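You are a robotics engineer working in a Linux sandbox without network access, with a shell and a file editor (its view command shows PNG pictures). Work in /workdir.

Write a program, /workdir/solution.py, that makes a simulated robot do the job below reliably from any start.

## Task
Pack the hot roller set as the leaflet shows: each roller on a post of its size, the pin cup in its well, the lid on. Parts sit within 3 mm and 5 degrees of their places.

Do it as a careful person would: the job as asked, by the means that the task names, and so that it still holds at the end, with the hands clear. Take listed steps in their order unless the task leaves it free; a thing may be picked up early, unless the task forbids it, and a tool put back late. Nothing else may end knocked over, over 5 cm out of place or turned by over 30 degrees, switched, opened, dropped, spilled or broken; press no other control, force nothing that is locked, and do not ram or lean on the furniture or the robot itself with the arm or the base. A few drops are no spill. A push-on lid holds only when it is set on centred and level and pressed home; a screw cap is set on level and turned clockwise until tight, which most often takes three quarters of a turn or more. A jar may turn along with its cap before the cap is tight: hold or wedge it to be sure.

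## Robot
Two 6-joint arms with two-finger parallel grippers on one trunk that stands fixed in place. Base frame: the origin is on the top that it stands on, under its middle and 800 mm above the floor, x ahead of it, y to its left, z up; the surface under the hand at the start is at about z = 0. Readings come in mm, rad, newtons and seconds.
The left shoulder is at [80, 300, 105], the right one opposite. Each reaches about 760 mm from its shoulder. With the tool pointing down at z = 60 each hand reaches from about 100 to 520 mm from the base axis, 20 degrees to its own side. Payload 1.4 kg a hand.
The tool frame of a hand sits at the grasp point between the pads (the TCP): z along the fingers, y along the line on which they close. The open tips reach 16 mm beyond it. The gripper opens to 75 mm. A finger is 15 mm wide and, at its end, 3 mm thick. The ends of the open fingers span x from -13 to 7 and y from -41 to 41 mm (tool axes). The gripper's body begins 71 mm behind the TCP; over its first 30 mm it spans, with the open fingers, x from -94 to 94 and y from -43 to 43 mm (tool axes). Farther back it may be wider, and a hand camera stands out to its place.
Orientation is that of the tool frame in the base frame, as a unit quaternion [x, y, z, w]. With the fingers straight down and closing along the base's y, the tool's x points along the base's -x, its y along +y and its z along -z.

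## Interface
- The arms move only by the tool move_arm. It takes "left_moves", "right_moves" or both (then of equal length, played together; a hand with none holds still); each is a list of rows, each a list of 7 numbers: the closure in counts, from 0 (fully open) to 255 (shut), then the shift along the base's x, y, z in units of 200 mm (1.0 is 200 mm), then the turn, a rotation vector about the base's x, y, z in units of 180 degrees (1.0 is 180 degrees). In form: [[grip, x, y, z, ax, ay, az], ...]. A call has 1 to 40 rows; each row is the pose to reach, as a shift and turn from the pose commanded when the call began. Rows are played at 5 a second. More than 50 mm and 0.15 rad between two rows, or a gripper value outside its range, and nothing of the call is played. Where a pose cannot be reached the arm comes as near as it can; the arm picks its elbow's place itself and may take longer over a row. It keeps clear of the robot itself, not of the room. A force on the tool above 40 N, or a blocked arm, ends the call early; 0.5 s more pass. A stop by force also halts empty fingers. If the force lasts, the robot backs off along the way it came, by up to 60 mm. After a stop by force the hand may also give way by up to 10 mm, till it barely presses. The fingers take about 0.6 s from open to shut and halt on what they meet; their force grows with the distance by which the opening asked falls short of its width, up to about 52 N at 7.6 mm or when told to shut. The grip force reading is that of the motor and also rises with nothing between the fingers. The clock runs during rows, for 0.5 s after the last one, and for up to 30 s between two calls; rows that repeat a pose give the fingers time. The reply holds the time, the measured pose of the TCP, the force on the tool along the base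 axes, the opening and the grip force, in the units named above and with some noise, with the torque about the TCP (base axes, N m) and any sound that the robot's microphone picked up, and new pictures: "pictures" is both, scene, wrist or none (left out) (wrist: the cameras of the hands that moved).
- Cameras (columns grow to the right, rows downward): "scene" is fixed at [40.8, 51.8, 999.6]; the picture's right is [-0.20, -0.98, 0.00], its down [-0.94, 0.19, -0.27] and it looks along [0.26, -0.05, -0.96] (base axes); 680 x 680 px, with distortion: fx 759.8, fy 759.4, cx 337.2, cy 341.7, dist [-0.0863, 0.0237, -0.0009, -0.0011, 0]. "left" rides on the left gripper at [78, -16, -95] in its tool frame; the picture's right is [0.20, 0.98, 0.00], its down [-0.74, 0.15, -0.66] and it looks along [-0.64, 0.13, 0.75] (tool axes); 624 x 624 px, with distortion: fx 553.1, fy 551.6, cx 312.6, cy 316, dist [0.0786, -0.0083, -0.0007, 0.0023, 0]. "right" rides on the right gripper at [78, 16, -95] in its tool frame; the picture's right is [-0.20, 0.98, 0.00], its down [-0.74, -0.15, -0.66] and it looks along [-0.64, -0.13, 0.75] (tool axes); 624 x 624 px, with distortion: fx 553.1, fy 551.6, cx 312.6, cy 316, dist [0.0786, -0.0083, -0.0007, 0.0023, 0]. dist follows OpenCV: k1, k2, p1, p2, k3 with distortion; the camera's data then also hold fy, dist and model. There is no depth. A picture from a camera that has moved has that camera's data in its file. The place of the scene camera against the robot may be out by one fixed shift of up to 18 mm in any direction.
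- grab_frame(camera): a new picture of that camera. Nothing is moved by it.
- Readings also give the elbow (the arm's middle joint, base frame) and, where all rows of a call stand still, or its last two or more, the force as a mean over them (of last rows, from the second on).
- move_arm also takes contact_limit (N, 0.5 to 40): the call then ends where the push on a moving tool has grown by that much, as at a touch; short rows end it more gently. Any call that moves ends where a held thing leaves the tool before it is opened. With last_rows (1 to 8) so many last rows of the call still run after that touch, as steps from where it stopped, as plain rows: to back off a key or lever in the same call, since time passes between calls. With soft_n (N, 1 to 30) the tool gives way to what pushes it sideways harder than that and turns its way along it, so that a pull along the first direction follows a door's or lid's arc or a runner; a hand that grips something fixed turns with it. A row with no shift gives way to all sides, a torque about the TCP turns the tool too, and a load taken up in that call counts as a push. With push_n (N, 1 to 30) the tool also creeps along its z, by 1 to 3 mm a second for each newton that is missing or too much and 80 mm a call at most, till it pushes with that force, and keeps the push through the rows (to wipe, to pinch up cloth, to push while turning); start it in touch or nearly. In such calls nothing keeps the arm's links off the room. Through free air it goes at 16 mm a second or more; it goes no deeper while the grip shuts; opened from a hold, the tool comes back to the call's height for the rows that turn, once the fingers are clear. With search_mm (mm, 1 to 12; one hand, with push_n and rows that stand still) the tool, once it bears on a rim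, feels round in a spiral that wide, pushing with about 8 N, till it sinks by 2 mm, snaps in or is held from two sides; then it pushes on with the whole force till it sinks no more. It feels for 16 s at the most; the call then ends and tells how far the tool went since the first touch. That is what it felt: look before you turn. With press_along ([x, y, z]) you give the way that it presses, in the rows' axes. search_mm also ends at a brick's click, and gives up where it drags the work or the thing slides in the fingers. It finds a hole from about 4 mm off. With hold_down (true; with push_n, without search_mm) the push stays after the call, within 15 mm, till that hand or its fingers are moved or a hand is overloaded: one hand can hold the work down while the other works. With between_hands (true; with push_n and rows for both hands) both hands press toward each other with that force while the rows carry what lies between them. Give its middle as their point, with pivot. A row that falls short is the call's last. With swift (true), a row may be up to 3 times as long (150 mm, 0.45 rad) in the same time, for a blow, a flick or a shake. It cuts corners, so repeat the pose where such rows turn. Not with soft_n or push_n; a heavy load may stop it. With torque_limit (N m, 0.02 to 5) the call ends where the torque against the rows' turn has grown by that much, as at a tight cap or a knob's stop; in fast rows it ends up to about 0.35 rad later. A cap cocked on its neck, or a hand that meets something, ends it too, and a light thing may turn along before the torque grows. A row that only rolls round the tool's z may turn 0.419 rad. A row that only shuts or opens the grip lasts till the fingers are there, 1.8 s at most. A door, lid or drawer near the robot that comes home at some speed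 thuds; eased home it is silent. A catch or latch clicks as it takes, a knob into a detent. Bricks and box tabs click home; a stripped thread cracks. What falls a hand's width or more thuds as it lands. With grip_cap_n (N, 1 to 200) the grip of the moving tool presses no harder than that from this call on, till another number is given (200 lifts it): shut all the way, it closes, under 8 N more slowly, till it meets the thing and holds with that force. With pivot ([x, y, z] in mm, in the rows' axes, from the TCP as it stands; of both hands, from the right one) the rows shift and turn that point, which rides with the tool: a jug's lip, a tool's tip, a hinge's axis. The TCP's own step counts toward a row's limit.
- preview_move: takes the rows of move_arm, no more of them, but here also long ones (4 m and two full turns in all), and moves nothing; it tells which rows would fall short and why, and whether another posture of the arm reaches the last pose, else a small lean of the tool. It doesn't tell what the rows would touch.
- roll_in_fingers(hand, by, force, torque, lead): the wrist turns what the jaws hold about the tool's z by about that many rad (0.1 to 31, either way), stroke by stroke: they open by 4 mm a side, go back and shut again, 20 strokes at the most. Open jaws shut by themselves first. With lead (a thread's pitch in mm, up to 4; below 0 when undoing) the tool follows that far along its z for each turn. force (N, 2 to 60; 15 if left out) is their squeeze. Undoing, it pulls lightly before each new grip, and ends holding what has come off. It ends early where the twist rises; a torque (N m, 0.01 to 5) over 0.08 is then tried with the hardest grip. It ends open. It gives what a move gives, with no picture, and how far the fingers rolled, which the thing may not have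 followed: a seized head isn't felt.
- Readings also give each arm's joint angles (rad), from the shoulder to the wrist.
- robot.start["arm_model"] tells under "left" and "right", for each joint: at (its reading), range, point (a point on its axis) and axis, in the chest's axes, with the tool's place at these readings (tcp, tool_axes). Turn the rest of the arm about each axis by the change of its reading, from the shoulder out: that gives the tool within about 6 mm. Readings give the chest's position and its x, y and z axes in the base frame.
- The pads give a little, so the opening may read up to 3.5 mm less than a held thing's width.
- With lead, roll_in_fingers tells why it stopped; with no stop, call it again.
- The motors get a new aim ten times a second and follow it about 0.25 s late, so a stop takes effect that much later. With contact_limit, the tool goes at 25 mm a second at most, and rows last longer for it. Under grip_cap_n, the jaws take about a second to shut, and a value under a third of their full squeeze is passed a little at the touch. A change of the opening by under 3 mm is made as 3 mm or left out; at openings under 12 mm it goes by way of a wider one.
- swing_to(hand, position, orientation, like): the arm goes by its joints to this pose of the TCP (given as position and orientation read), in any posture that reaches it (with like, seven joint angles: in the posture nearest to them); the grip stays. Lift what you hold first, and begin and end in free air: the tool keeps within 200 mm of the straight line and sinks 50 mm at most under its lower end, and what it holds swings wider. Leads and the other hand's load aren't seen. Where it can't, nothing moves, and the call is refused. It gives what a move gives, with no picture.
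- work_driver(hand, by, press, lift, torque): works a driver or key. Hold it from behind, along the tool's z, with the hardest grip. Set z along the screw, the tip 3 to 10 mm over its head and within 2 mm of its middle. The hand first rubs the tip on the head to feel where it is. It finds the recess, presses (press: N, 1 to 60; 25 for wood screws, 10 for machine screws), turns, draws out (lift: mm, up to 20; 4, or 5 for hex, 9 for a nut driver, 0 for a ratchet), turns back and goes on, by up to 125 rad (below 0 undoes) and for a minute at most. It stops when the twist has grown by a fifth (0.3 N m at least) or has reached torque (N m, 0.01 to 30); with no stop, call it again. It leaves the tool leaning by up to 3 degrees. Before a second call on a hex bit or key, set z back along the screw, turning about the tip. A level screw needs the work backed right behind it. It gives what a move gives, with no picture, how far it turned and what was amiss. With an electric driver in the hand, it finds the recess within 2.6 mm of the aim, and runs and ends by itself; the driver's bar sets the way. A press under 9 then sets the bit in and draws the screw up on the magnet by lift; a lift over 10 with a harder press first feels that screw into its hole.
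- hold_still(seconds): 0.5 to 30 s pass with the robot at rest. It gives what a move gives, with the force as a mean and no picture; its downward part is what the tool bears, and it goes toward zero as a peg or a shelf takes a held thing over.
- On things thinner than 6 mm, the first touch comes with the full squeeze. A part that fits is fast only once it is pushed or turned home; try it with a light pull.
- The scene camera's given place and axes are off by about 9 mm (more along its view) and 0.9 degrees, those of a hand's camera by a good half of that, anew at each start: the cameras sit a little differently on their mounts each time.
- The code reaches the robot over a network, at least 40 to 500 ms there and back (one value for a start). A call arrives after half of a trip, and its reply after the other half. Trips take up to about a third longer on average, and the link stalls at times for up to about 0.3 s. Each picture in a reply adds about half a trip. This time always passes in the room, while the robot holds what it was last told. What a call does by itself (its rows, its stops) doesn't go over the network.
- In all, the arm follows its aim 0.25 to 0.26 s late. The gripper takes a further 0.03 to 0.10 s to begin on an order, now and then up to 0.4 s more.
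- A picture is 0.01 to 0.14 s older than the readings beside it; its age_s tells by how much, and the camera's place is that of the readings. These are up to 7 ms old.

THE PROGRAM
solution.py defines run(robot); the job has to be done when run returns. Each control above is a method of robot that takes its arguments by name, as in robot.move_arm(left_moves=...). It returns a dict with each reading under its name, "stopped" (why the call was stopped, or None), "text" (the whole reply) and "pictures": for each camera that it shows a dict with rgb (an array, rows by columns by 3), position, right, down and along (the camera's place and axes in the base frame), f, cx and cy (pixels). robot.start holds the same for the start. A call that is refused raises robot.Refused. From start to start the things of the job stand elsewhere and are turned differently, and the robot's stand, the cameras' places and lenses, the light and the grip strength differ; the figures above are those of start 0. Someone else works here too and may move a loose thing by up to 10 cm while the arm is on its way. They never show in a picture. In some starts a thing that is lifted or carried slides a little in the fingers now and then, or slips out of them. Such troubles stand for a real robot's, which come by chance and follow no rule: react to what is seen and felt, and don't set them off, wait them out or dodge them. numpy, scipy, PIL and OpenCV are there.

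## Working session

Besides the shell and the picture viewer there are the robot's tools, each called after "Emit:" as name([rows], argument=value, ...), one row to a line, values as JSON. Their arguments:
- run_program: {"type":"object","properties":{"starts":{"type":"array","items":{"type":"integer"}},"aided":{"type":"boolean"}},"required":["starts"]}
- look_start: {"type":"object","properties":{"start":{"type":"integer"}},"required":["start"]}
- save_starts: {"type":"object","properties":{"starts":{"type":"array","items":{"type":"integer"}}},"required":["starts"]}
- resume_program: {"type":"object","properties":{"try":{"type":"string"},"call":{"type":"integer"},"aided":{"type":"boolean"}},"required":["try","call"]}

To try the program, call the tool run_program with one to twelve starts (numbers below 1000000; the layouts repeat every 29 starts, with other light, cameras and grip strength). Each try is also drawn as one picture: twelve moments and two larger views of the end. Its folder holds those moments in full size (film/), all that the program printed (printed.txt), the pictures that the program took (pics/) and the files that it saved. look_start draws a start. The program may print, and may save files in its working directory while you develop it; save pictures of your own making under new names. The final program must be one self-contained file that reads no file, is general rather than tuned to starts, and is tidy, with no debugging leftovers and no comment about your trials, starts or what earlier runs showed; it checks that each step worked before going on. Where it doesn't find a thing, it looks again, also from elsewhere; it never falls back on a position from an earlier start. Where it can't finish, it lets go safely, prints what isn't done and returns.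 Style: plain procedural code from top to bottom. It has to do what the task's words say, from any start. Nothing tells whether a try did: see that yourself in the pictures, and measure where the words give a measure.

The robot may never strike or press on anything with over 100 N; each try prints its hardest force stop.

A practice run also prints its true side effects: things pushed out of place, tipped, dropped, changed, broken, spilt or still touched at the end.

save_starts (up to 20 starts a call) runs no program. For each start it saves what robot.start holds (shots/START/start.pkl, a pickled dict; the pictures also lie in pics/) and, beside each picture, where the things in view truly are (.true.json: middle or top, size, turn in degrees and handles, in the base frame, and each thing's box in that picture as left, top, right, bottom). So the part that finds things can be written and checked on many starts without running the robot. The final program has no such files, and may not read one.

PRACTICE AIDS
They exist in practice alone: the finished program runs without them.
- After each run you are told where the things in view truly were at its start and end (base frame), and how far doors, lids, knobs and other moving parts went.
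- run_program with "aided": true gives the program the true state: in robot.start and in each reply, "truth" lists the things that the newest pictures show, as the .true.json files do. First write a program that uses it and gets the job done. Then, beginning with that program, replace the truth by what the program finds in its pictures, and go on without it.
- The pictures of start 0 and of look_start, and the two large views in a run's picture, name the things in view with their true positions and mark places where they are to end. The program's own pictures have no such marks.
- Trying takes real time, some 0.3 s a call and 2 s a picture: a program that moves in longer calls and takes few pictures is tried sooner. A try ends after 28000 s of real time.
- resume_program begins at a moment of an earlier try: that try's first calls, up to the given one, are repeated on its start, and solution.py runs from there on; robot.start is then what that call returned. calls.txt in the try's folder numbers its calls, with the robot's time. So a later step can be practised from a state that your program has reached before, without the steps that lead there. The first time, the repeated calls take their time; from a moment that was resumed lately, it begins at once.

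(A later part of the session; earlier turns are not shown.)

Emit:
run_program(starts=[139,140,141,142,143,144,145,146,147,148,149,150])

```text
start 139: the program ran to its end; ended at 674 s after 277 calls; force stops 0; side effects: none; picture: runs/047_start139/film.png
truly, at the start (base frame, mm): roller case middle [303.0, 50.0, 52.0], turned -90.0 degrees; large hair roller middle [223.0, 240.0, 36.0], turned -90.0 degrees; large hair roller middle [303.0, 380.0, 36.0], turned -90.0 degrees; large hair roller middle [383.0, 310.0, 36.0], turned -90.0 degrees; medium hair roller middle [223.0, 310.0, 36.0], turned -90.0 degrees; medium hair roller middle [303.0, 240.0, 36.0], turned -90.0 degrees; medium hair roller middle [383.0, 380.0, 36.0], turned -90.0 degrees; small hair roller middle [223.0, 380.0, 36.0], turned -90.0 degrees; small hair roller middle [383.0, 240.0, 36.0], turned -90.0 degrees; small hair roller middle [303.0, 310.0, 36.0], turned -90.0 degrees; pin cup middle [74.0, 131.0, 20.0], turned -165.0 degrees; clear roller lid middle [303.0, -215.0, 58.0], turned -180.0 degrees; grey work mat middle [303.0, 50.0, 3.0], turned -90.0 degrees; roller leaflet middle [567.0, 50.0, 133.0], turned -90.0 degrees; laced boot middle [531.0, -597.0, 118.0], turned 0.0 degrees; polish lid middle [230.0, -590.0, 15.0], turned -90.0 degrees
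truly, at the end (base frame, mm): roller case middle [303.0, 50.0, 52.0], turned -90.0 degrees; large hair roller middle [347.0, 135.0, 80.0], turned -139.0 degrees; large hair roller middle [347.0, 80.0, 80.0], turned -149.0 degrees; large hair roller middle [347.0, 25.0, 80.0], turned -129.0 degrees; medium hair roller middle [299.0, 135.0, 80.0], turned -67.0 degrees; medium hair roller middle [299.0, 25.0, 80.0], turned -99.0 degrees; medium hair roller middle [299.0, 80.0, 80.0], turned -123.0 degrees; small hair roller middle [257.0, 135.0, 80.0], turned -139.0 degrees; small hair roller middle [257.0, 25.0, 80.0], turned -99.0 degrees; small hair roller middle [257.0, 80.0, 80.0], turned -91.0 degrees; pin cup middle [303.0, -33.0, 69.0], turned 90.0 degrees; clear roller lid middle [304.0, 50.0, 94.0], turned -90.0 degrees; polish lid middle [230.0, -590.0, 15.0], turned -90.0 degrees; polish dauber middle [220.0, -680.0, 37.0], turned -92.0 degrees; shoe brush middle [325.0, -650.0, 20.0], turned -85.0 degrees; boot lace end middle [544.0, -561.0, 181.0]
Setback: the case is not where it was
The set is packed.

start 140: the program ran to its end; ended at 602 s after 249 calls; force stops 0; side effects: none; picture: runs/047_start140/film.png
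truly, at the start (base frame, mm): roller case middle [303.0, 50.0, 52.0], turned -90.0 degrees; large hair roller middle [223.0, 240.0, 36.0], turned -90.0 degrees; large hair roller middle [303.0, 380.0, 36.0], turned -90.0 degrees; large hair roller middle [383.0, 310.0, 36.0], turned -90.0 degrees; medium hair roller middle [-5.0, 161.0, 31.0], turned -59.0 degrees; medium hair roller middle [303.0, 240.0, 36.0], turned -90.0 degrees; medium hair roller middle [383.0, 380.0, 36.0], turned -90.0 degrees; small hair roller middle [383.0, 240.0, 36.0], turned -90.0 degrees; small hair roller middle [303.0, 310.0, 36.0], turned -90.0 degrees; pin cup middle [181.0, 120.0, 25.0], turned -180.0 degrees; clear roller lid middle [303.0, -215.0, 58.0], turned -180.0 degrees; grey work mat middle [303.0, 50.0, 3.0], turned -90.0 degrees; roller leaflet middle [567.0, 50.0, 133.0], turned -90.0 degrees
truly, at the end (base frame, mm): roller case middle [303.0, 50.0, 52.0], turned -90.0 degrees; large hair roller middle [347.0, 135.0, 80.0], turned -60.0 degrees; large hair roller middle [346.0, 80.0, 80.0], turned -149.0 degrees; large hair roller middle [347.0, 25.0, 80.0], turned -129.0 degrees; medium hair roller middle [299.0, 25.0, 80.0], turned -178.0 degrees; medium hair roller middle [299.0, 80.0, 80.0], turned -100.0 degrees; medium hair roller middle [299.0, 135.0, 80.0], turned -110.0 degrees; small hair roller middle [257.0, 135.0, 80.0], turned -109.0 degrees; small hair roller middle [257.0, 80.0, 80.0], turned -89.0 degrees; small hair roller middle [257.0, 25.0, 80.0], turned -172.0 degrees; pin cup middle [302.0, -33.0, 69.0], turned 90.0 degrees; clear roller lid middle [304.0, 50.0, 94.0], turned -90.0 degrees; polish lid middle [230.0, -590.0, 15.0],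 turned -90.0 degrees; polish dauber middle [220.0, -680.0, 37.0], turned -90.0 degrees; polish tin middle [230.0, -590.0, 8.0], turned -90.0 degrees; shoe brush middle [325.0, -650.0, 20.0], turned -85.0 degrees
The set is packed.

start 141: the program ran to its end; ended at 740 s after 297 calls; force stops 0; side effects: none; picture: runs/047_start141/film.png
truly, at the start (base frame, mm): roller case middle [303.0, -150.0, 52.0], turned -90.0 degrees; large hair roller middle [223.0, 40.0, 36.0], turned -90.0 degrees; large hair roller middle [303.0, 180.0, 36.0], turned -90.0 degrees; large hair roller middle [383.0, 110.0, 36.0], turned -90.0 degrees; medium hair roller middle [223.0, 110.0, 36.0], turned -90.0 degrees; medium hair roller middle [303.0, 40.0, 36.0], turned -90.0 degrees; medium hair roller middle [383.0, 180.0, 36.0], turned -90.0 degrees; small hair roller middle [223.0, 180.0, 36.0], turned -90.0 degrees; small hair roller middle [383.0, 40.0, 36.0], turned -90.0 degrees; small hair roller middle [303.0, 110.0, 36.0], turned -90.0 degrees; pin cup middle [90.0, -65.0, 20.0], turned -38.0 degrees; clear roller lid middle [303.0, -415.0, 58.0], turned -180.0 degrees; grey work mat middle [303.0, -150.0, 3.0], turned -90.0 degrees; roller leaflet middle [580.0, -150.0, 133.0], turned -90.0 degrees; second bench drawer middle [108.0, -308.0, -127.0], slid to 0.0 (shut 0.0, open 340.0)
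truly, at the end (base frame, mm): roller case middle [303.0, -150.0, 52.0], turned -90.0 degrees; large hair roller middle [347.0, -120.0, 80.0], turned -140.0 degrees; large hair roller middle [347.0, -65.0, 80.0], turned -119.0 degrees; large hair roller middle [347.0, -175.0, 80.0], turned -115.0 degrees; medium hair roller middle [299.0, -175.0, 80.0], turned -160.0 degrees; medium hair roller middle [299.0, -120.0, 80.0], turned -111.0 degrees; medium hair roller middle [299.0, -65.0, 80.0], turned -89.0 degrees; small hair roller middle [257.0, -175.0, 80.0], turned -152.0 degrees; small hair roller middle [257.0, -120.0, 80.0], turned -107.0 degrees; small hair roller middle [257.0, -64.0, 80.0], turned -140.0 degrees; pin cup middle [303.0, -233.0, 69.0], turned -90.0 degrees; clear roller lid middle [304.0, -149.0, 94.0], turned -90.0 degrees; polish lid middle [230.0, -790.0, 15.0], turned -90.0 degrees; polish tin middle [230.0, -790.0, 8.0], turned -90.0 degrees; polish dauber middle [220.0, -880.0, 37.0], turned -90.0 degrees; shoe brush middle [325.0, -850.0, 20.0], turned -85.0 degrees
truly, parts that move: second bench drawer slides from 0 (shut) to 340 (open) mm: 0 at the start, 0 to 0 on the way, 0 at the end
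Setback: the large roller 3 is not where it was
The set is packed.

start 142: the program ran to its end; ended at 654 s after 243 calls; force stops 0; side effects: none; picture: runs/047_start142/film.png
truly, at the start (base frame, mm): roller case middle [303.0, 0.0, 52.0], turned -90.0 degrees; large hair roller middle [223.0, 190.0, 36.0], turned -90.0 degrees; large hair roller middle [303.0, 330.0, 36.0], turned -90.0 degrees; large hair roller middle [383.0, 260.0, 36.0], turned -90.0 degrees; medium hair roller middle [223.0, 260.0, 36.0], turned -90.0 degrees; medium hair roller middle [303.0, 190.0, 36.0], turned -90.0 degrees; medium hair roller middle [383.0, 330.0, 36.0], turned -90.0 degrees; small hair roller middle [223.0, 330.0, 36.0], turned -90.0 degrees; small hair roller middle [383.0, 190.0, 36.0], turned -90.0 degrees; small hair roller middle [303.0, 260.0, 36.0], turned -90.0 degrees; pin cup middle [105.0, 113.0, 20.0], turned -9.0 degrees; clear roller lid middle [303.0, -265.0, 58.0], turned -180.0 degrees; grey work mat middle [303.0, 0.0, 3.0], turned -90.0 degrees; roller leaflet middle [570.0, 5.0, 133.0], turned -90.0 degrees
truly, at the end (base frame, mm): roller case middle [303.0, 0.0, 52.0], turned -90.0 degrees; large hair roller middle [347.0, 85.0, 80.0], turned -120.0 degrees; large hair roller middle [347.0, 30.0, 80.0], turned -139.0 degrees; large hair roller middle [347.0, -25.0, 80.0], turned -130.0 degrees; medium hair roller middle [299.0, 85.0, 80.0], turned -140.0 degrees; medium hair roller middle [299.0, -25.0, 80.0], turned -90.0 degrees; medium hair roller middle [299.0, 30.0, 80.0], turned -120.0 degrees; small hair roller middle [257.0, 85.0, 80.0], turned 120.0 degrees; small hair roller middle [257.0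, -25.0, 80.0], turned -161.0 degrees; small hair roller middle [257.0, 30.0, 80.0], turned -170.0 degrees; pin cup middle [303.0, -83.0, 69.0], turned -90.0 degrees; clear roller lid middle [303.0, 1.0, 94.0], turned -90.0 degrees; polish lid middle [230.0, -640.0, 15.0], turned -90.0 degrees; polish tin middle [230.0, -640.0, 8.0], turned -90.0 degrees; polish dauber middle [220.0, -730.0, 37.0], turned -90.0 degrees; shoe brush middle [325.0, -700.0, 20.0], turned -85.0 degrees
The set is packed.

start 143: the program ran to its end; ended at 630 s after 247 calls; force stops 0; side effects: none; picture: runs/047_start143/film.png
truly, at the start (base frame, mm): roller case middle [303.0, -150.0, 52.0], turned -90.0 degrees; large hair roller middle [223.0, 40.0, 36.0], turned -90.0 degrees; large hair roller middle [303.0, 180.0, 36.0], turned -90.0 degrees; large hair roller middle [383.0, 110.0, 36.0], turned -90.0 degrees; medium hair roller middle [108.0, -87.0, 31.0], turned 29.0 degrees; medium hair roller middle [303.0, 40.0, 36.0], turned -90.0 degrees; medium hair roller middle [383.0, 180.0, 36.0], turned -90.0 degrees; small hair roller middle [223.0, 180.0, 36.0], turned -90.0 degrees; small hair roller middle [383.0, 40.0, 36.0], turned -90.0 degrees; small hair roller middle [303.0, 110.0, 36.0], turned -90.0 degrees; pin cup middle [119.0, 75.0, 23.0], turned 76.0 degrees; clear roller lid middle [303.0, -415.0, 58.0], turned 180.0 degrees; grey work mat middle [303.0, -150.0, 3.0], turned -90.0 degrees; roller leaflet middle [567.0, -150.0, 133.0], turned -90.0 degrees; second bench drawer middle [108.0, -308.0, -127.0], slid to 0.0 (shut 0.0, open 340.0); first bench drawer middle [108.0, 197.0, -127.0], slid to 0.0 (shut 0.0, open 340.0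)
truly, at the end (base frame, mm): roller case middle [303.0, -150.0, 52.0], turned -90.0 degrees; large hair roller middle [347.0, -120.0, 80.0], turned -140.0 degrees; large hair roller middle [347.0, -65.0, 80.0], turned -121.0 degrees; large hair roller middle [347.0, -175.0, 80.0], turned -120.0 degrees; medium hair roller middle [299.0, -120.0, 80.0], turned -32.0 degrees; medium hair roller middle [299.0, -175.0, 80.0], turned -127.0 degrees; medium hair roller middle [299.0, -65.0, 80.0], turned -103.0 degrees; small hair roller middle [257.0, -175.0, 80.0], turned -151.0 degrees; small hair roller middle [257.0, -65.0, 80.0], turned -16.0 degrees; small hair roller middle [257.0, -120.0, 80.0], turned -154.0 degrees; pin cup middle [304.0, -233.0, 69.0], turned 90.0 degrees; clear roller lid middle [304.0, -149.0, 94.0], turned -90.0 degrees; polish lid middle [230.0, -790.0, 15.0], turned -90.0 degrees; polish tin middle [230.0, -790.0, 8.0], turned -90.0 degrees; polish dauber middle [220.0, -880.0, 37.0], turned -90.0 degrees; shoe brush middle [325.0, -850.0, 20.0], turned -85.0 degrees
truly, parts that move: second bench drawer slides from 0 (shut) to 340 (open) mm: 0 at the start, 0 to 0 on the way, 0 at the end; first bench drawer slides from 0 (shut) to 340 (open) mm: 0 at the start, 0 to 0 on the way, 0 at the end
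The set is packed.

start 144: the program ran to its end; ended at 670 s after 269 calls; force stops 0; side effects: none; picture: runs/047_start144/film.png
truly, at the start (base frame, mm): roller case middle [303.0, 50.0, 52.0], turned -90.0 degrees; large hair roller middle [223.0, 240.0, 36.0], turned -90.0 degrees; large hair roller middle [303.0, 380.0, 36.0], turned -90.0 degrees; large hair roller middle [383.0, 310.0, 36.0], turned -90.0 degrees; medium hair roller middle [223.0, 310.0, 36.0], turned -90.0 degrees; medium hair roller middle [303.0, 240.0, 36.0], turned -90.0 degrees; medium hair roller middle [383.0, 380.0, 36.0], turned -90.0 degrees; small hair roller middle [223.0, 380.0, 36.0], turned -90.0 degrees; small hair roller middle [383.0, 240.0, 36.0], turned -90.0 degrees; small hair roller middle [303.0, 310.0, 36.0], turned -90.0 degrees; pin cup middle [119.0, 184.0, 23.0], turned 129.0 degrees; clear roller lid middle [303.0, -215.0, 58.0], turned -180.0 degrees; grey work mat middle [303.0, 50.0, 3.0], turned -90.0 degrees; roller leaflet middle [567.0, 50.0, 133.0], turned -90.0 degrees; polish lid middle [230.0, -590.0, 15.0], turned -90.0 degrees; polish tin middle [230.0, -590.0, 8.0], turned -90.0 degrees
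truly, at the end (base frame, mm): roller case middle [303.0, 50.0, 52.0], turned -90.0 degrees; large hair roller middle [347.0, 134.0, 80.0], turned -139.0 degrees; large hair roller middle [347.0, 26.0, 80.0], turned -150.0 degrees; large hair roller middle [346.0, 80.0, 80.0], turned -130.0 degrees; medium hair roller middle [299.0, 135.0, 80.0], turned -50.0 degrees; medium hair roller middle [299.0, 80.0, 80.0], turned -100.0 degrees; medium hair roller middle [299.0, 25.0, 80.0], turned -121.0 degrees; small hair roller middle [257.0, 135.0, 80.0], turned -100.0 degrees; small hair roller middle [257.0, 80.0, 80.0], turned -100.0 degrees; small hair roller middle [257.0, 25.0, 80.0], turned 180.0 degrees; pin cup middle [303.0, -33.0, 69.0], turned 91.0 degrees; clear roller lid middle [304.0, 51.0, 94.0], turned -90.0 degrees; polish lid middle [230.0, -590.0, 15.0], turned -90.0 degrees; polish dauber middle [220.0, -680.0, 37.0], turned -90.0 degrees; polish tin middle [230.0, -590.0, 8.0], turned -90.0 degrees; shoe brush middle [325.0, -650.0, 20.0], turned -85.0 degrees
truly, parts that move: first bench drawer slides from 0 (shut) to 340 (open) mm: 0 at the start, 0 to 0 on the way, 0 at the end
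The set is packed.

start 145: the program ran to its end; ended at 8000 s after 1965 calls; force stops 0; side effects: none; picture: runs/047_start145/film.png
truly, at the start (base frame, mm): roller case middle [303.0, -100.0, 52.0], turned -90.0 degrees; large hair roller middle [223.0, 90.0, 36.0], turned -90.0 degrees; large hair roller middle [303.0, 230.0, 36.0], turned -90.0 degrees; large hair roller middle [383.0, 160.0, 36.0], turned -90.0 degrees; medium hair roller middle [223.0, 160.0, 36.0], turned -90.0 degrees; medium hair roller middle [303.0, 90.0, 36.0], turned -90.0 degrees; medium hair roller middle [383.0, 230.0, 36.0], turned -90.0 degrees; small hair roller middle [223.0, 230.0, 36.0], turned -90.0 degrees; small hair roller middle [383.0, 90.0, 36.0], turned -90.0 degrees; small hair roller middle [303.0, 160.0, 36.0], turned -90.0 degrees; pin cup middle [181.0, -30.0, 25.0], turned -180.0 degrees; clear roller lid middle [303.0, -365.0, 58.0], turned -180.0 degrees; grey work mat middle [303.0, -100.0, 3.0], turned -90.0 degrees; roller leaflet middle [567.0, -100.0, 133.0], turned -90.0 degrees
truly, at the end (base frame, mm): roller case middle [303.0, -100.0, 52.0], turned -90.0 degrees; large hair roller middle [347.0, -124.0, 80.0], turned -137.0 degrees; large hair roller middle [347.0, -70.0, 80.0], turned -121.0 degrees; large hair roller middle [347.0, -15.0, 80.0], turned -120.0 degrees; medium hair roller middle [299.0, -125.0, 80.0], turned -144.0 degrees; medium hair roller middle [299.0, -70.0, 80.0], turned -110.0 degrees; medium hair roller middle [299.0, -15.0, 80.0], turned -115.0 degrees; small hair roller middle [257.0, -15.0, 80.0], turned 158.0 degrees; small hair roller middle [257.0, -70.0, 80.0], turned -79.0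 degrees; small hair roller middle [257.0, -125.0, 80.0], turned -150.0 degrees; pin cup middle [303.0, -182.0, 69.0], turned 90.0 degrees; clear roller lid middle [335.0, -265.0, 93.0], turned -153.0 degrees; polish lid middle [230.0, -740.0, 15.0], turned -90.0 degrees; polish tin middle [230.0, -740.0, 8.0], turned -90.0 degrees; green t-shirt middle [-48.0, 638.0, 48.0], its own corners (two of the hem, then the upper outer ends) [[-44.0, 522.0, 19.0], [-68.0, 653.0, 7.0], [77.0, 546.0, 8.0], [-110.0, 565.0, 7.0]], the middle of its top edge [-19.0, 767.0, 10.0], 13% lying open; polish dauber middle [220.0, -830.0, 37.0], turned -90.0 degrees
truly, parts that move: second bench drawer slides from 0 (shut) to 340 (open) mm: 0 at the start, 0 to 0 on the way, 0 at the end; first bench drawer slides from 0 (shut) to 340 (open) mm: 0 at the start, 0 to 0 on the way, 0 at the end; third bench drawer slides from 0 (shut) to 340 (open) mm: 0 at the start, 0 to 0 on the way, 0 at the end
Setback: the case is not where it was
Setback: the case is not where it was
Setback: stopped in row 17 (right hand): the held thing left the tool; the commanded pose is now the measured one
Setback: the lid is not where it was
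Setback: the lid is not to be found
Setback: the lid is not to be found
Setback: the lid is not to be found
Setback: the lid is not to be found
Setback: the lid is not to be found
Setback: the lid is not to be found
Setback: the lid is not to be found
Setback: the lid is not where it was
Setback: the lid is not to be found
Setback: the lid is not to be found
Setback: the lid is not to be found
Setback: the lid is not to be found
Setback: the lid is not to be found
Setback: the lid is not to be found
Setback: neither hand can get at what is due: medium
Setback: neither hand can get at what is due: medium
Setback: neither hand can get at what is due: medium
Setback: the lid is not to be found
Setback: the lid is not to be found
Setback: the lid is not to be found
Setback: neither hand can get at what is due: medium
Setback: neither hand can get at what is due: lid
Setback: the lid is not to be found
Setback: the lid is not to be found
Not done: lid

start 146: the program ran to its end; ended at 588 s after 252 calls; force stops 0; side effects: none; picture: runs/047_start146/film.png
truly, at the start (base frame, mm): roller case middle [303.0, -150.0, 52.0], turned -90.0 degrees; large hair roller middle [223.0, 40.0, 36.0], turned -90.0 degrees; large hair roller middle [303.0, 180.0, 36.0], turned -90.0 degrees; large hair roller middle [383.0, 110.0, 36.0], turned -90.0 degrees; medium hair roller middle [27.0, -84.0, 31.0], turned 168.0 degrees; medium hair roller middle [303.0, 40.0, 36.0], turned -90.0 degrees; medium hair roller middle [383.0, 180.0, 36.0], turned -90.0 degrees; small hair roller middle [223.0, 180.0, 36.0], turned -90.0 degrees; small hair roller middle [383.0, 40.0, 36.0], turned -90.0 degrees; small hair roller middle [303.0, 110.0, 36.0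], turned -90.0 degrees; pin cup middle [123.0, -81.0, 22.0], turned 25.0 degrees; clear roller lid middle [303.0, -415.0, 58.0], turned -180.0 degrees; grey work mat middle [303.0, -150.0, 3.0], turned -90.0 degrees; roller leaflet middle [567.0, -150.0, 133.0], turned -90.0 degrees; second bench drawer middle [108.0, -308.0, -127.0], slid to 0.0 (shut 0.0, open 340.0); first bench drawer middle [108.0, 197.0, -127.0], slid to 0.0 (shut 0.0, open 340.0)
truly, at the end (base frame, mm): roller case middle [303.0, -150.0, 52.0], turned -90.0 degrees; large hair roller middle [347.0, -119.0, 80.0], turned -140.0 degrees; large hair roller middle [347.0, -175.0, 80.0], turned -134.0 degrees; large hair roller middle [347.0, -65.0, 80.0], turned -110.0 degrees; medium hair roller middle [299.0, -175.0, 80.0], turned 78.0 degrees; medium hair roller middle [299.0, -120.0, 80.0], turned -110.0 degrees; medium hair roller middle [299.0, -65.0, 80.0], turned -90.0 degrees; small hair roller middle [257.0, -175.0, 80.0], turned -150.0 degrees; small hair roller middle [257.0, -120.0, 80.0], turned -109.0 degrees; small hair roller middle [257.0, -65.0, 80.0], turned -60.0 degrees; pin cup middle [304.0, -234.0, 69.0], turned -90.0 degrees; clear roller lid middle [304.0, -150.0, 94.0], turned -90.0 degrees; green t-shirt middle [-48.0, 588.0, 48.0], its own corners (two of the hem, then the upper outer ends) [[-44.0, 472.0, 19.0], [-68.0, 603.0, 7.0], [77.0, 496.0, 8.0], [-110.0, 515.0, 7.0]], the middle of its top edge [-19.0, 717.0, 10.0], 13% lying open; polish lid middle [230.0, -790.0, 15.0], turned -90.0 degrees; polish tin middle [230.0, -790.0, 8.0], turned -90.0 degrees; polish dauber middle [220.0, -880.0, 37.0], turned -90.0 degrees
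truly, parts that move: second bench drawer slides from 0 (shut) to 340 (open) mm: 0 at the start, 0 to 0 on the way, 0 at the end; first bench drawer slides from 0 (shut) to 340 (open) mm: 0 at the start, 0 to 0 on the way, 0 at the end
Setback: the large roller 3 is not where it was
The set is packed.

start 147: the program ran to its end; ended at 602 s after 246 calls; force stops 0; side effects: none; picture: runs/047_start147/film.png
truly, at the start (base frame, mm): roller case middle [303.0, -150.0, 52.0], turned -90.0 degrees; large hair roller middle [223.0, 40.0, 36.0], turned -90.0 degrees; large hair roller middle [303.0, 180.0, 36.0], turned -90.0 degrees; large hair roller middle [383.0, 110.0, 36.0], turned -90.0 degrees; medium hair roller middle [223.0, 110.0, 36.0], turned -90.0 degrees; medium hair roller middle [303.0, 40.0, 36.0], turned -90.0 degrees; medium hair roller middle [383.0, 180.0, 36.0], turned -90.0 degrees; small hair roller middle [223.0, 180.0, 36.0], turned -90.0 degrees; small hair roller middle [383.0, 40.0, 36.0], turned -90.0 degrees; small hair roller middle [303.0, 110.0, 36.0], turned -90.0 degrees; pin cup middle [106.0, 39.0, 20.0], turned -86.0 degrees; clear roller lid middle [303.0, -415.0, 58.0], turned -180.0 degrees; grey work mat middle [303.0, -150.0, 3.0], turned -90.0 degrees; roller leaflet middle [567.0, -150.0, 133.0], turned -90.0 degrees
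truly, at the end (base frame, mm): roller case middle [303.0, -150.0, 52.0], turned -90.0 degrees; large hair roller middle [347.0, -120.0, 80.0], turned -139.0 degrees; large hair roller middle [347.0, -65.0, 80.0], turned -119.0 degrees; large hair roller middle [347.0, -175.0, 80.0], turned -115.0 degrees; medium hair roller middle [298.0, -175.0, 80.0], turned -154.0 degrees; medium hair roller middle [299.0, -120.0, 80.0], turned -112.0 degrees; medium hair roller middle [299.0, -65.0, 80.0], turned -102.0 degrees; small hair roller middle [257.0, -175.0, 80.0], turned -163.0 degrees; small hair roller middle [257.0, -120.0, 80.0], turned -107.0 degrees; small hair roller middle [257.0, -65.0, 80.0], turned -45.0 degrees; pin cup middle [303.0, -233.0, 69.0], turned 90.0 degrees; clear roller lid middle [304.0, -150.0, 94.0], turned -90.0 degrees; green t-shirt middle [-48.0, 588.0, 48.0], its own corners (two of the hem, then the upper outer ends) [[-44.0, 472.0, 19.0], [-68.0, 603.0, 7.0], [77.0, 496.0, 8.0], [-110.0, 515.0, 7.0]], the middle of its top edge [-19.0, 717.0, 10.0], 13% lying open; polish lid middle [230.0, -790.0, 15.0], turned -90.0 degrees; polish tin middle [230.0, -790.0, 8.0], turned -90.0 degrees; polish dauber middle [220.0, -880.0, 37.0], turned -90.0 degrees
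The set is packed.

start 148: the program ran to its end; ended at 658 s after 262 calls; force stops 0; side effects: none; picture: runs/047_start148/film.png
truly, at the start (base frame, mm): roller case middle [303.0, -150.0, 52.0], turned -90.0 degrees; large hair roller middle [223.0, 40.0, 36.0], turned -90.0 degrees; large hair roller middle [303.0, 180.0, 36.0], turned -90.0 degrees; large hair roller middle [383.0, 110.0, 36.0], turned -90.0 degrees; medium hair roller middle [111.0, 34.0, 14.0], turned -82.0 degrees; medium hair roller middle [303.0, 40.0, 36.0], turned -90.0 degrees; medium hair roller middle [383.0, 180.0, 36.0], turned -90.0 degrees; small hair roller middle [223.0, 180.0, 36.0], turned -90.0 degrees; small hair roller middle [383.0, 40.0, 36.0], turned -90.0 degrees; small hair roller middle [303.0, 110.0, 36.0], turned -90.0 degrees; pin cup middle [181.0, -80.0, 25.0], turned -180.0 degrees; clear roller lid middle [303.0, -415.0, 58.0], turned -180.0 degrees; grey work mat middle [303.0, -150.0, 3.0], turned -90.0 degrees; roller leaflet middle [567.0, -150.0, 133.0], turned -90.0 degrees; second bench drawer middle [108.0, -308.0, -127.0], slid to 0.0 (shut 0.0, open 340.0); first bench drawer middle [108.0, 197.0, -127.0], slid to 0.0 (shut 0.0, open 340.0)
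truly, at the end (base frame, mm): roller case middle [303.0, -150.0, 52.0], turned -90.0 degrees; large hair roller middle [347.0, -175.0, 80.0], turned -148.0 degrees; large hair roller middle [347.0, -120.0, 80.0], turned -120.0 degrees; large hair roller middle [347.0, -65.0, 80.0], turned -110.0 degrees; medium hair roller middle [299.0, -120.0, 80.0], turned 106.0 degrees; medium hair roller middle [299.0, -175.0, 80.0], turned -131.0 degrees; medium hair roller middle [299.0, -65.0, 80.0], turned -100.0 degrees; small hair roller middle [257.0, -175.0, 80.0], turned -140.0 degrees; small hair roller middle [257.0, -120.0, 80.0], turned -110.0 degrees; small hair roller middle [257.0, -65.0, 80.0], turned -60.0 degrees; pin cup middle [303.0, -234.0, 69.0], turned 90.0 degrees; clear roller lid middle [304.0, -149.0, 94.0], turned -90.0 degrees; green t-shirt middle [-48.0, 588.0, 48.0], its own corners (two of the hem, then the upper outer ends) [[-44.0, 472.0, 19.0], [-68.0, 603.0, 7.0], [77.0, 496.0, 8.0], [-110.0, 515.0, 7.0]], the middle of its top edge [-19.0, 717.0, 10.0], 13% lying open; polish lid middle [230.0, -790.0, 15.0], turned -90.0 degrees; polish tin middle [230.0, -790.0, 8.0], turned -90.0 degrees; polish dauber middle [220.0, -880.0, 37.0], turned -90.0 degrees
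truly, parts that move: second bench drawer slides from 0 (shut) to 340 (open) mm: 0 at the start, 0 to 0 on the way, 0 at the end; first bench drawer slides from 0 (shut) to 340 (open) mm: 0 at the start, 0 to 0 on the way, 0 at the end
The set is packed.

start 149: the program ran to its end; ended at 616 s after 249 calls; force stops 0; side effects: none; picture: runs/047_start149/film.png
truly, at the start (base frame, mm): roller case middle [303.0, -150.0, 52.0], turned -90.0 degrees; large hair roller middle [223.0, 40.0, 36.0], turned -90.0 degrees; large hair roller middle [303.0, 180.0, 36.0], turned -90.0 degrees; large hair roller middle [383.0, 110.0, 36.0], turned -90.0 degrees; medium hair roller middle [223.0, 110.0, 36.0], turned -90.0 degrees; medium hair roller middle [303.0, 40.0, 36.0], turned -90.0 degrees; medium hair roller middle [383.0, 180.0, 36.0], turned -90.0 degrees; small hair roller middle [223.0, 180.0, 36.0], turned -90.0 degrees; small hair roller middle [383.0, 40.0, 36.0], turned -90.0 degrees; small hair roller middle [303.0, 110.0, 36.0], turned -90.0 degrees; pin cup middle [104.0, -63.0, 20.0], turned -116.0 degrees; clear roller lid middle [303.0, -415.0, 58.0], turned -180.0 degrees; grey work mat middle [303.0, -150.0, 3.0], turned -90.0 degrees; roller leaflet middle [567.0, -150.0, 133.0], turned -90.0 degrees; second bench drawer middle [108.0, -308.0, -127.0], slid to 0.0 (shut 0.0, open 340.0); first bench drawer middle [108.0, 197.0, -127.0], slid to 0.0 (shut 0.0, open 340.0)
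truly, at the end (base frame, mm): roller case middle [303.0, -150.0, 52.0], turned -90.0 degrees; large hair roller middle [347.0, -120.0, 80.0], turned -140.0 degrees; large hair roller middle [347.0, -65.0, 80.0], turned -110.0 degrees; large hair roller middle [347.0, -174.0, 80.0], turned -120.0 degrees; medium hair roller middle [299.0, -120.0, 80.0], turned -141.0 degrees; medium hair roller middle [299.0, -175.0, 80.0], turned -128.0 degrees; medium hair roller middle [299.0, -65.0, 80.0], turned -90.0 degrees; small hair roller middle [257.0, -175.0, 80.0], turned -140.0 degrees; small hair roller middle [257.0, -120.0, 80.0], turned -110.0 degrees; small hair roller middle [257.0, -65.0, 80.0], turned -60.0 degrees; pin cup middle [303.0, -233.0, 69.0], turned 90.0 degrees; clear roller lid middle [304.0, -149.0, 94.0], turned -90.0 degrees; green t-shirt middle [-48.0, 588.0, 48.0], its own corners (two of the hem, then the upper outer ends) [[-44.0, 472.0, 19.0], [-68.0, 603.0, 7.0], [77.0, 496.0, 8.0], [-110.0, 515.0, 7.0]], the middle of its top edge [-19.0, 717.0, 10.0], 13% lying open; polish lid middle [230.0, -790.0, 15.0], turned -90.0 degrees; polish tin middle [230.0, -790.0, 8.0], turned -90.0 degrees; polish dauber middle [220.0, -880.0, 37.0], turned -90.0 degrees
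truly, parts that move: second bench drawer slides from 0 (shut) to 340 (open) mm: 0 at the start, 0 to 0 on the way, 0 at the end; first bench drawer slides from 0 (shut) to 340 (open) mm: 0 at the start, 0 to 0 on the way, 0 at the end
The set is packed.

start 150: the program ran to its end; ended at 632 s after 240 calls; force stops 0; side effects: none; picture: runs/047_start150/film.png
truly, at the start (base frame, mm): roller case middle [303.0, 0.0, 52.0], turned -90.0 degrees; large hair roller middle [223.0, 190.0, 36.0], turned -90.0 degrees; large hair roller middle [303.0, 330.0, 36.0], turned -90.0 degrees; large hair roller middle [383.0, 260.0, 36.0], turned -90.0 degrees; medium hair roller middle [223.0, 260.0, 36.0], turned -90.0 degrees; medium hair roller middle [303.0, 190.0, 36.0], turned -90.0 degrees; medium hair roller middle [383.0, 330.0, 36.0], turned -90.0 degrees; small hair roller middle [223.0, 330.0, 36.0], turned -90.0 degrees; small hair roller middle [383.0, 190.0, 36.0], turned -90.0 degrees; small hair roller middle [303.0, 260.0, 36.0], turned -90.0 degrees; pin cup middle [112.0, 131.0, 20.0], turned 51.0 degrees; clear roller lid middle [303.0, -265.0, 58.0], turned -180.0 degrees; grey work mat middle [303.0, 0.0, 3.0], turned -90.0 degrees; roller leaflet middle [577.0, 9.0, 133.0], turned -90.0 degrees; second bench drawer middle [108.0, -158.0, -127.0], slid to 0.0 (shut 0.0, open 340.0)
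truly, at the end (base frame, mm): roller case middle [303.0, 0.0, 52.0], turned -90.0 degrees; large hair roller middle [347.0, 85.0, 80.0], turned -119.0 degrees; large hair roller middle [347.0, -24.0, 80.0], turned -149.0 degrees; large hair roller middle [347.0, 31.0, 80.0], turned -119.0 degrees; medium hair roller middle [299.0, 85.0, 80.0], turned -139.0 degrees; medium hair roller middle [299.0, -25.0, 80.0], turned -89.0 degrees; medium hair roller middle [299.0, 30.0, 80.0], turned -119.0 degrees; small hair roller middle [257.0, 85.0, 80.0], turned -79.0 degrees; small hair roller middle [257.0, 30.0, 80.0], turned -160.0 degrees; small hair roller middle [257.0, -25.0, 80.0], turned -169.0 degrees; pin cup middle [304.0, -84.0, 69.0], turned -90.0 degrees; clear roller lid middle [303.0, 1.0, 94.0], turned -90.0 degrees; polish lid middle [230.0, -640.0, 15.0], turned -90.0 degrees; polish tin middle [230.0, -640.0, 8.0], turned -90.0 degrees; polish dauber middle [220.0, -730.0, 37.0], turned -90.0 degrees; shoe brush middle [325.0, -700.0, 20.0], turned -85.0 degrees
truly, parts that move: second bench drawer slides from 0 (shut) to 340 (open) mm: 0 at the start, 0 to 0 on the way, 0 at the end
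The set is packed.
```

View /workdir/runs/047_start145/film.png

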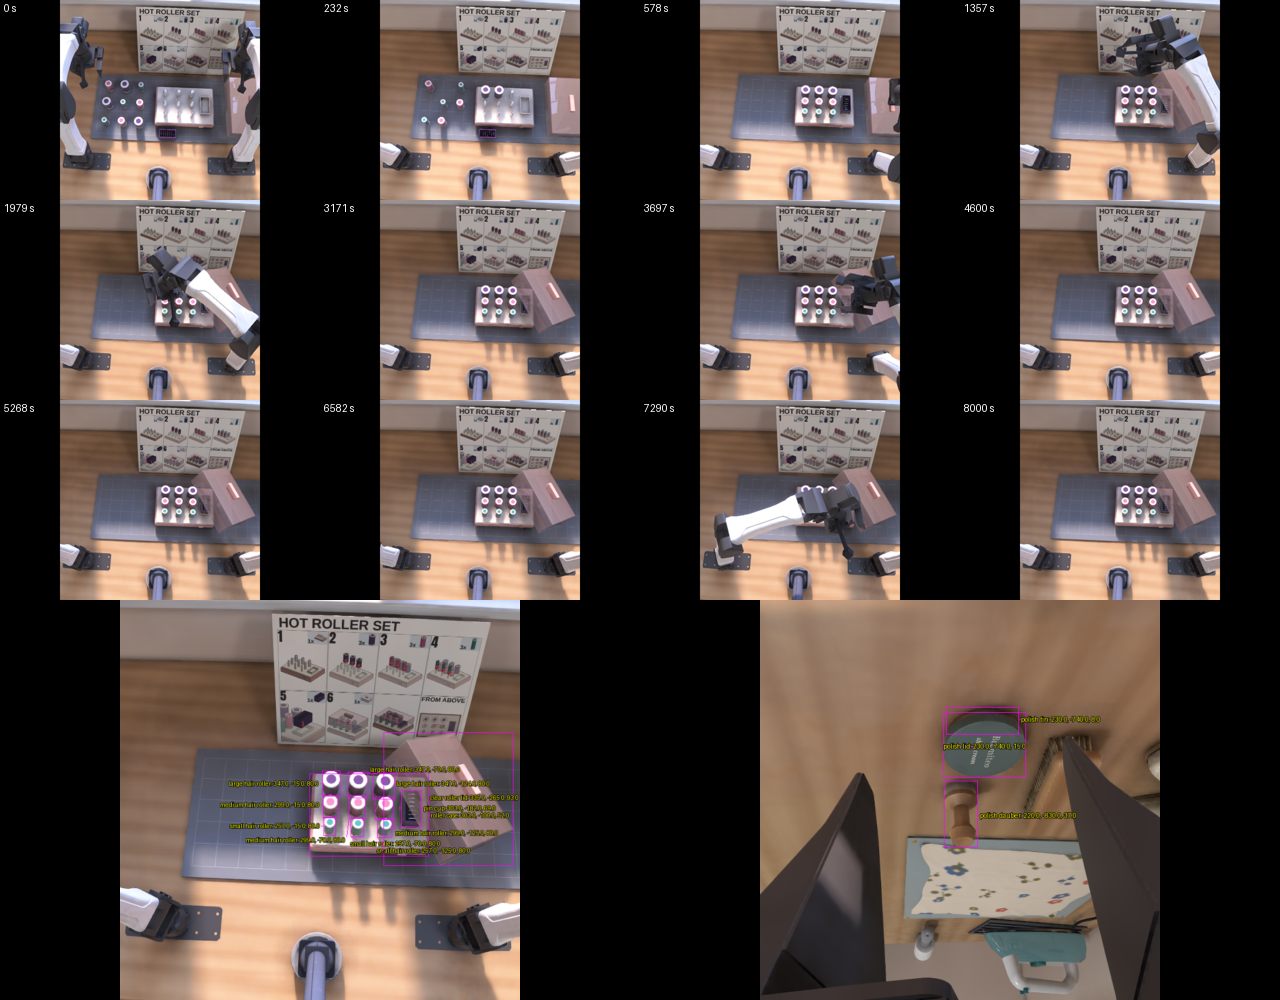

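```bash
cd /workdir/runs/047_start145; ls; ls pics | wc -l; ls film; grep -n "" calls.txt | sed -n '235,300p' | cut -c1-200
```

```text
calls.txt
film
film.png
pics
printed.txt
solution.py
1166
00_0s.png
01_232s.png
02_578s.png
03_1357s.png
04_1979s.png
05_3171s.png
06_3697s.png
07_4600s.png
08_5268s.png
09_6582s.png
10_7290s.png
11_8000s.png
235:235 566.3 s move_arm
236:236 567.5 s move_arm
237:237 567.6 s grab_frame
238:238 573.5 s move_arm
239:239 573.6 s grab_frame
240:240 574.4 s preview_move
241:241 576.4 s move_arm
242:242 578.4 s move_arm
243:243 580.7 s move_arm
244:244 584.6 s move_arm
245:245 586.0 s move_arm
246:246 593.2 s move_arm
247:247 595.6 s move_arm
248:248 596.8 s move_arm
249:249 596.9 s grab_frame
250:250 602.6 s move_arm
251:251 602.7 s grab_frame
252:252 610.3 s move_arm
253:253 610.4 s grab_frame
254:254 617.2 s move_arm
255:255 624.2 s move_arm
256:256 626.9 s move_arm
257:257 628.1 s move_arm
258:258 628.2 s grab_frame
259:259 634.2 s move_arm
260:260 634.3 s grab_frame
261:261 640.8 s move_arm
262:262 640.9 s grab_frame
263:263 649.7 s move_arm
264:264 654.5 s move_arm
265:265 661.1 s move_arm
266:266 661.2 s grab_frame
267:267 668.4 s move_arm
268:268 668.5 s grab_frame
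269:269 673.6 s move_arm
270:270 673.7 s grab_frame
271:271 682.9 s move_arm
272:272 686.8 s move_arm
273:273 691.8 s move_arm
274:274 691.9 s grab_frame
275:275 700.7 s move_arm
276:276 702.3 s move_arm
277:277 702.4 s grab_frame
278:278 709.1 s move_arm
279:279 709.2 s grab_frame
280:280 717.4 s move_arm
281:281 722.0 s move_arm
282:282 722.1 s grab_frame
283:283 729.8 s move_arm
284:284 734.4 s move_arm
285:285 734.5 s grab_frame
286:286 740.9 s move_arm
287:287 748.0 s move_arm
288:288 752.2 s move_arm
289:289 752.3 s grab_frame
290:290 762.0 s move_arm
291:291 766.2 s move_arm
292:292 773.3 s move_arm
293:293 779.1 s move_arm
294:294 779.2 s grab_frame
295:295 788.3 s move_arm
296:296 793.9 s move_arm
297:297 801.0 s move_arm
298:298 807.0 s move_arm
299:299 807.1 s grab_frame
300:300 816.6 s move_arm
```

```bash
cd /workdir/runs/047_start145; ls pics | sed -n '112,170p' | tr '\n' ' '; cat /workdir/dev/sv.py; cat /workdir/dev/rp.py | head -40; cat /workdir/dev/mont.py
```

```text
1089_left.png 1092_left.json 1092_left.png 1096_right.json 1096_right.png 1098_right.json 1098_right.png 1103_left.json 1103_left.png 1107_left.json 1107_left.png 1111_right.json 1111_right.png 1113_scene.json 1113_scene.png 1115_left.json 1115_left.png 1117_left.json 1117_left.png 1122_right.json 1122_right.png 1124_right.json 1124_right.png 1128_left.json 1128_left.png 112_right.json 112_right.png 1131_left.json 1131_left.png 1133_left.json 1133_left.png 1138_right.json 1138_right.png 1140_right.json 1140_right.png 1142_right.json 1142_right.png 1144_right.json 1144_right.png 1148_left.json 1148_left.png 114_right.json 114_right.png 1153_right.json 1153_right.png 1157_right.json 1157_right.png 1160_right.json 1160_right.png 1163_right.json 1163_right.png 1167_left.json 1167_left.png 1170_right.json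 1170_right.png 1174_left.json 1174_left.png 1179_right.json 1179_right.png """snapshot viewer: sv.py [-b] run:call ...  (call = trace index just after the picture); -b shows the state before it"""
import os; os.environ['OMP_NUM_THREADS']=os.environ['OPENBLAS_NUM_THREADS']='1'
import pickle,gzip,glob,sys,numpy as np
from PIL import Image
g={'__name__':'sol'}
exec(''.join(open(f'/workdir/dev/p{k}.py').read() for k in (1,2,3)),g); exec(open('/workdir/dev/tu.py').read(),g)
_C={}
def data(run):
    if run not in _C:
        d=glob.glob(f'/workdir/runs/{run}')[0]; start,LOG=pickle.load(open(d+'/log.pkl','rb'))
        files=sorted(glob.glob(d+'/pics/*.png'),key=lambda f:int(os.path.basename(f).split('_')[0])); q={c:[f for f in files if f.endswith(c+'.png')] for c in('left','right','scene')}
        pics={}; q={c:f[len(f)-sum(c in r['pictures'] for k,a,r in LOG):] for c,f in q.items()}
        for i,(k,a,r) in enumerate(LOG):
            for c,p in r['pictures'].items(): pics[i+1]=(c,p,q[c].pop(0))
        _C[run]=(start,LOG,pics,pickle.loads(gzip.open(d+'/snap.pkl').read()))
    return _C[run]
def load(run,n,before=False):
    start,LOG,pics,snap=data(run); k=max(i for i in snap if i<=n-before)
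    vars(g['S']).update(pickle.loads(snap[k]))
    if n in pics:
        c,p,f=pics[n]; p=dict(p,rgb=np.array(Image.open(f).convert('RGB'))); return g['new_view'](c,p),p['rgb']
if __name__=='__main__':
    ims=[];lab=[]; args=[a for a in sys.argv[1:] if a[0]!='-']; run=None
    for a in args:
        if ':' in a: run,a=a.split(':')
        v,rgb=load(run,int(a),'-b' in sys.argv); ims.append(g['overlay'](v,rgb) if '-r' not in sys.argv else rgb); lab.append(f'{run}:{a}')
    g['sheet'](ims,1 if len(ims)==1 else 2 if len(ims)<5 else 3,size=900 if len(ims)==1 else 700 if len(ims)<5 else 520,labels=lab)
"""usage: exec after setting RUN, STOP (call count); replays a try with the solution it ran (or SRC)"""
import pickle, glob, os, sys, numpy as np
from PIL import Image
class Done(BaseException): pass
def replay(run,stop=10**9,src=None,patch=None):
    d=glob.glob(f'/workdir/runs/{run}*')[0]; start,LOG=pickle.load(open(d+'/log.pkl','rb'))
    g={'__name__':'sol'}; exec(open(src or d+'/solution.py').read(),g); exec(open('/workdir/dev/tu.py').read(),g)
    if patch: patch(g)
    files=sorted(glob.glob(d+'/pics/*.png')); q={c:[f for f in files if f.endswith(c+'.png')] for c in('left','right','scene')}
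    def fill(r):
        r=dict(r); r['pictures']={c:dict(p,rgb=np.array(Image.open(q[c].pop(0)).convert('RGB'))) for c,p in r['pictures'].items()}
        for c,p in r['pictures'].items(): g['LAST']=(c,p)
        return r
    class R:
        Refused=RuntimeError; n=0
        def __getattr__(s,k):
            def f(**a):
                if s.n>=min(stop,len(LOG)): raise Done()
                kk,aa,r=LOG[s.n]
                if kk=='grab_frame' and k!=kk: return fill(next(x[2] for x in LOG[s.n::-1] if x[0]!='grab_frame'))
                while k=='grab_frame' and kk!=k:
                    g['take_readings'](r); s.n+=1
                    if s.n>=min(stop,len(LOG)): raise Done()
                    kk,aa,r=LOG[s.n]
                s.n+=1
                if k=='grab_frame' and aa!=a: print('diverged at',s.n,aa,a); raise Done()
                return fill(r)
            return f
    r=R(); r.start=fill(start)
    try: g['_run'](g['_Rob'](r))
    except (Done,g['Setback']): pass
    g['RUNLOG']=LOG; g['DIR']=d
    return g
import sys,glob
from PIL import Image, ImageDraw
def mont(files,out,cols=3,size=624):
    rows=(len(files)+cols-1)//cols
    W=Image.new('RGB',(size*cols,size*rows))
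    for j,f in enumerate(files):
        im=Image.open(f).convert('RGB').resize((size,size),Image.LANCZOS)
        ImageDraw.Draw(im).text((4,4),f.split('/')[-1],fill=(255,255,0))
        W.paste(im,((j%cols)*size,(j//cols)*size))
    W.save(out)
if __name__=='__main__':
    mont(sys.argv[4:],sys.argv[1],int(sys.argv[2]),int(sys.argv[3]))
```

```bash
cd /workdir/runs/047_start145; ls pics/*.png | xargs -n1 basename | sort -n | awk -F_ '$1>=228 && $1<=300' | tr '\n' ' '; python3 /workdir/dev/mont.py /tmp/a.png 4 400 $(ls pics/*.png | xargs -n1 basename | sort -n | awk -F_ '$1>=236 && $1<=276 {print "pics/"$0}')
```

```text
232_left.png 234_left.png 242_left.png 244_left.png 250_left.png 256_right.png 262_right.png 265_right.png 267_right.png 273_right.png 276_right.png 278_right.png 289_right.png 291_right.png 294_right.png 299_left.png 
```

View /tmp/a.png

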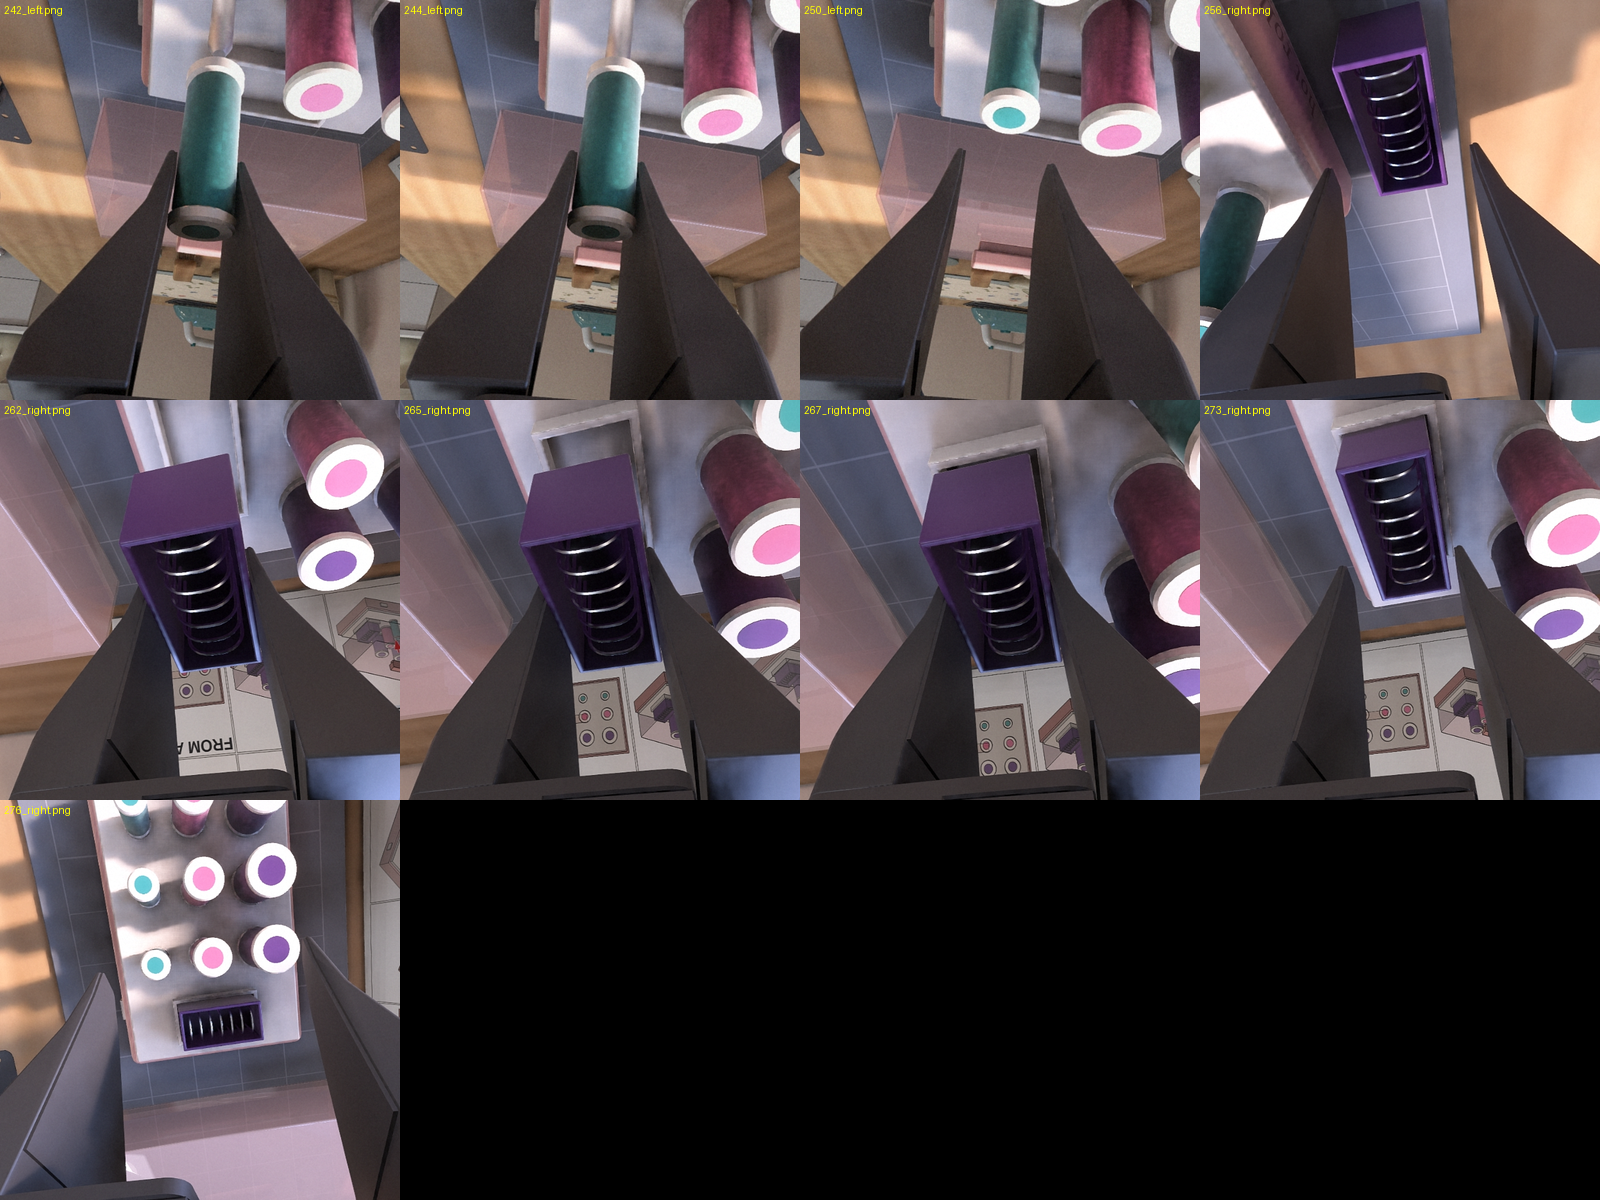

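```bash
cd /workdir/runs/047_start145; python3 /workdir/dev/mont.py /tmp/a.png 4 400 $(ls pics/*.png | xargs -n1 basename | sort -n | awk -F_ '$1>=277 {print "pics/"$0}' | head -12); grep -n grab_frame calls.txt | awk -F: '$1<300{print $1}' | tr '\n' ' '; echo; ls pics/*.png | xargs -n1 basename | sort -n | awk -F_ '$1<345' | tr '\n' ' '
```

```text
3 6 8 10 14 16 18 20 22 27 29 31 39 41 47 49 56 58 65 70 76 78 84 88 90 96 99 105 107 113 118 126 128 133 135 141 143 150 153 159 161 167 169 175 177 183 187 189 196 198 205 207 213 218 224 226 228 234 237 239 249 251 253 258 260 262 266 268 270 274 277 279 282 285 289 294 299 
000_left.png 000_right.png 000_scene.png 004_left.png 008_left.png 010_left.png 013_left.png 019_right.png 021_right.png 024_right.png 027_right.png 030_right.png 037_left.png 040_left.png 043_left.png 052_left.png 055_left.png 062_left.png 065_left.png 073_left.png 075_left.png 084_left.png 091_right.png 098_right.png 100_right.png 107_left.png 112_right.png 114_right.png 121_right.png 125_left.png 132_left.png 134_left.png 140_left.png 146_right.png 155_right.png 157_right.png 163_right.png 165_right.png 172_right.png 174_right.png 181_right.png 185_left.png 191_left.png 194_left.png 200_left.png 202_left.png 209_left.png 211_left.png 218_right.png 222_left.png 225_left.png 232_left.png 234_left.png 242_left.png 244_left.png 250_left.png 256_right.png 262_right.png 265_right.png 267_right.png 273_right.png 276_right.png 278_right.png 289_right.png 291_right.png 294_right.png 299_left.png 301_left.png 303_left.png 308_right.png 310_right.png 312_right.png 317_left.png 320_left.png 322_left.png 325_right.png 329_left.png 333_right.png 339_left.png 344_right.png 
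```

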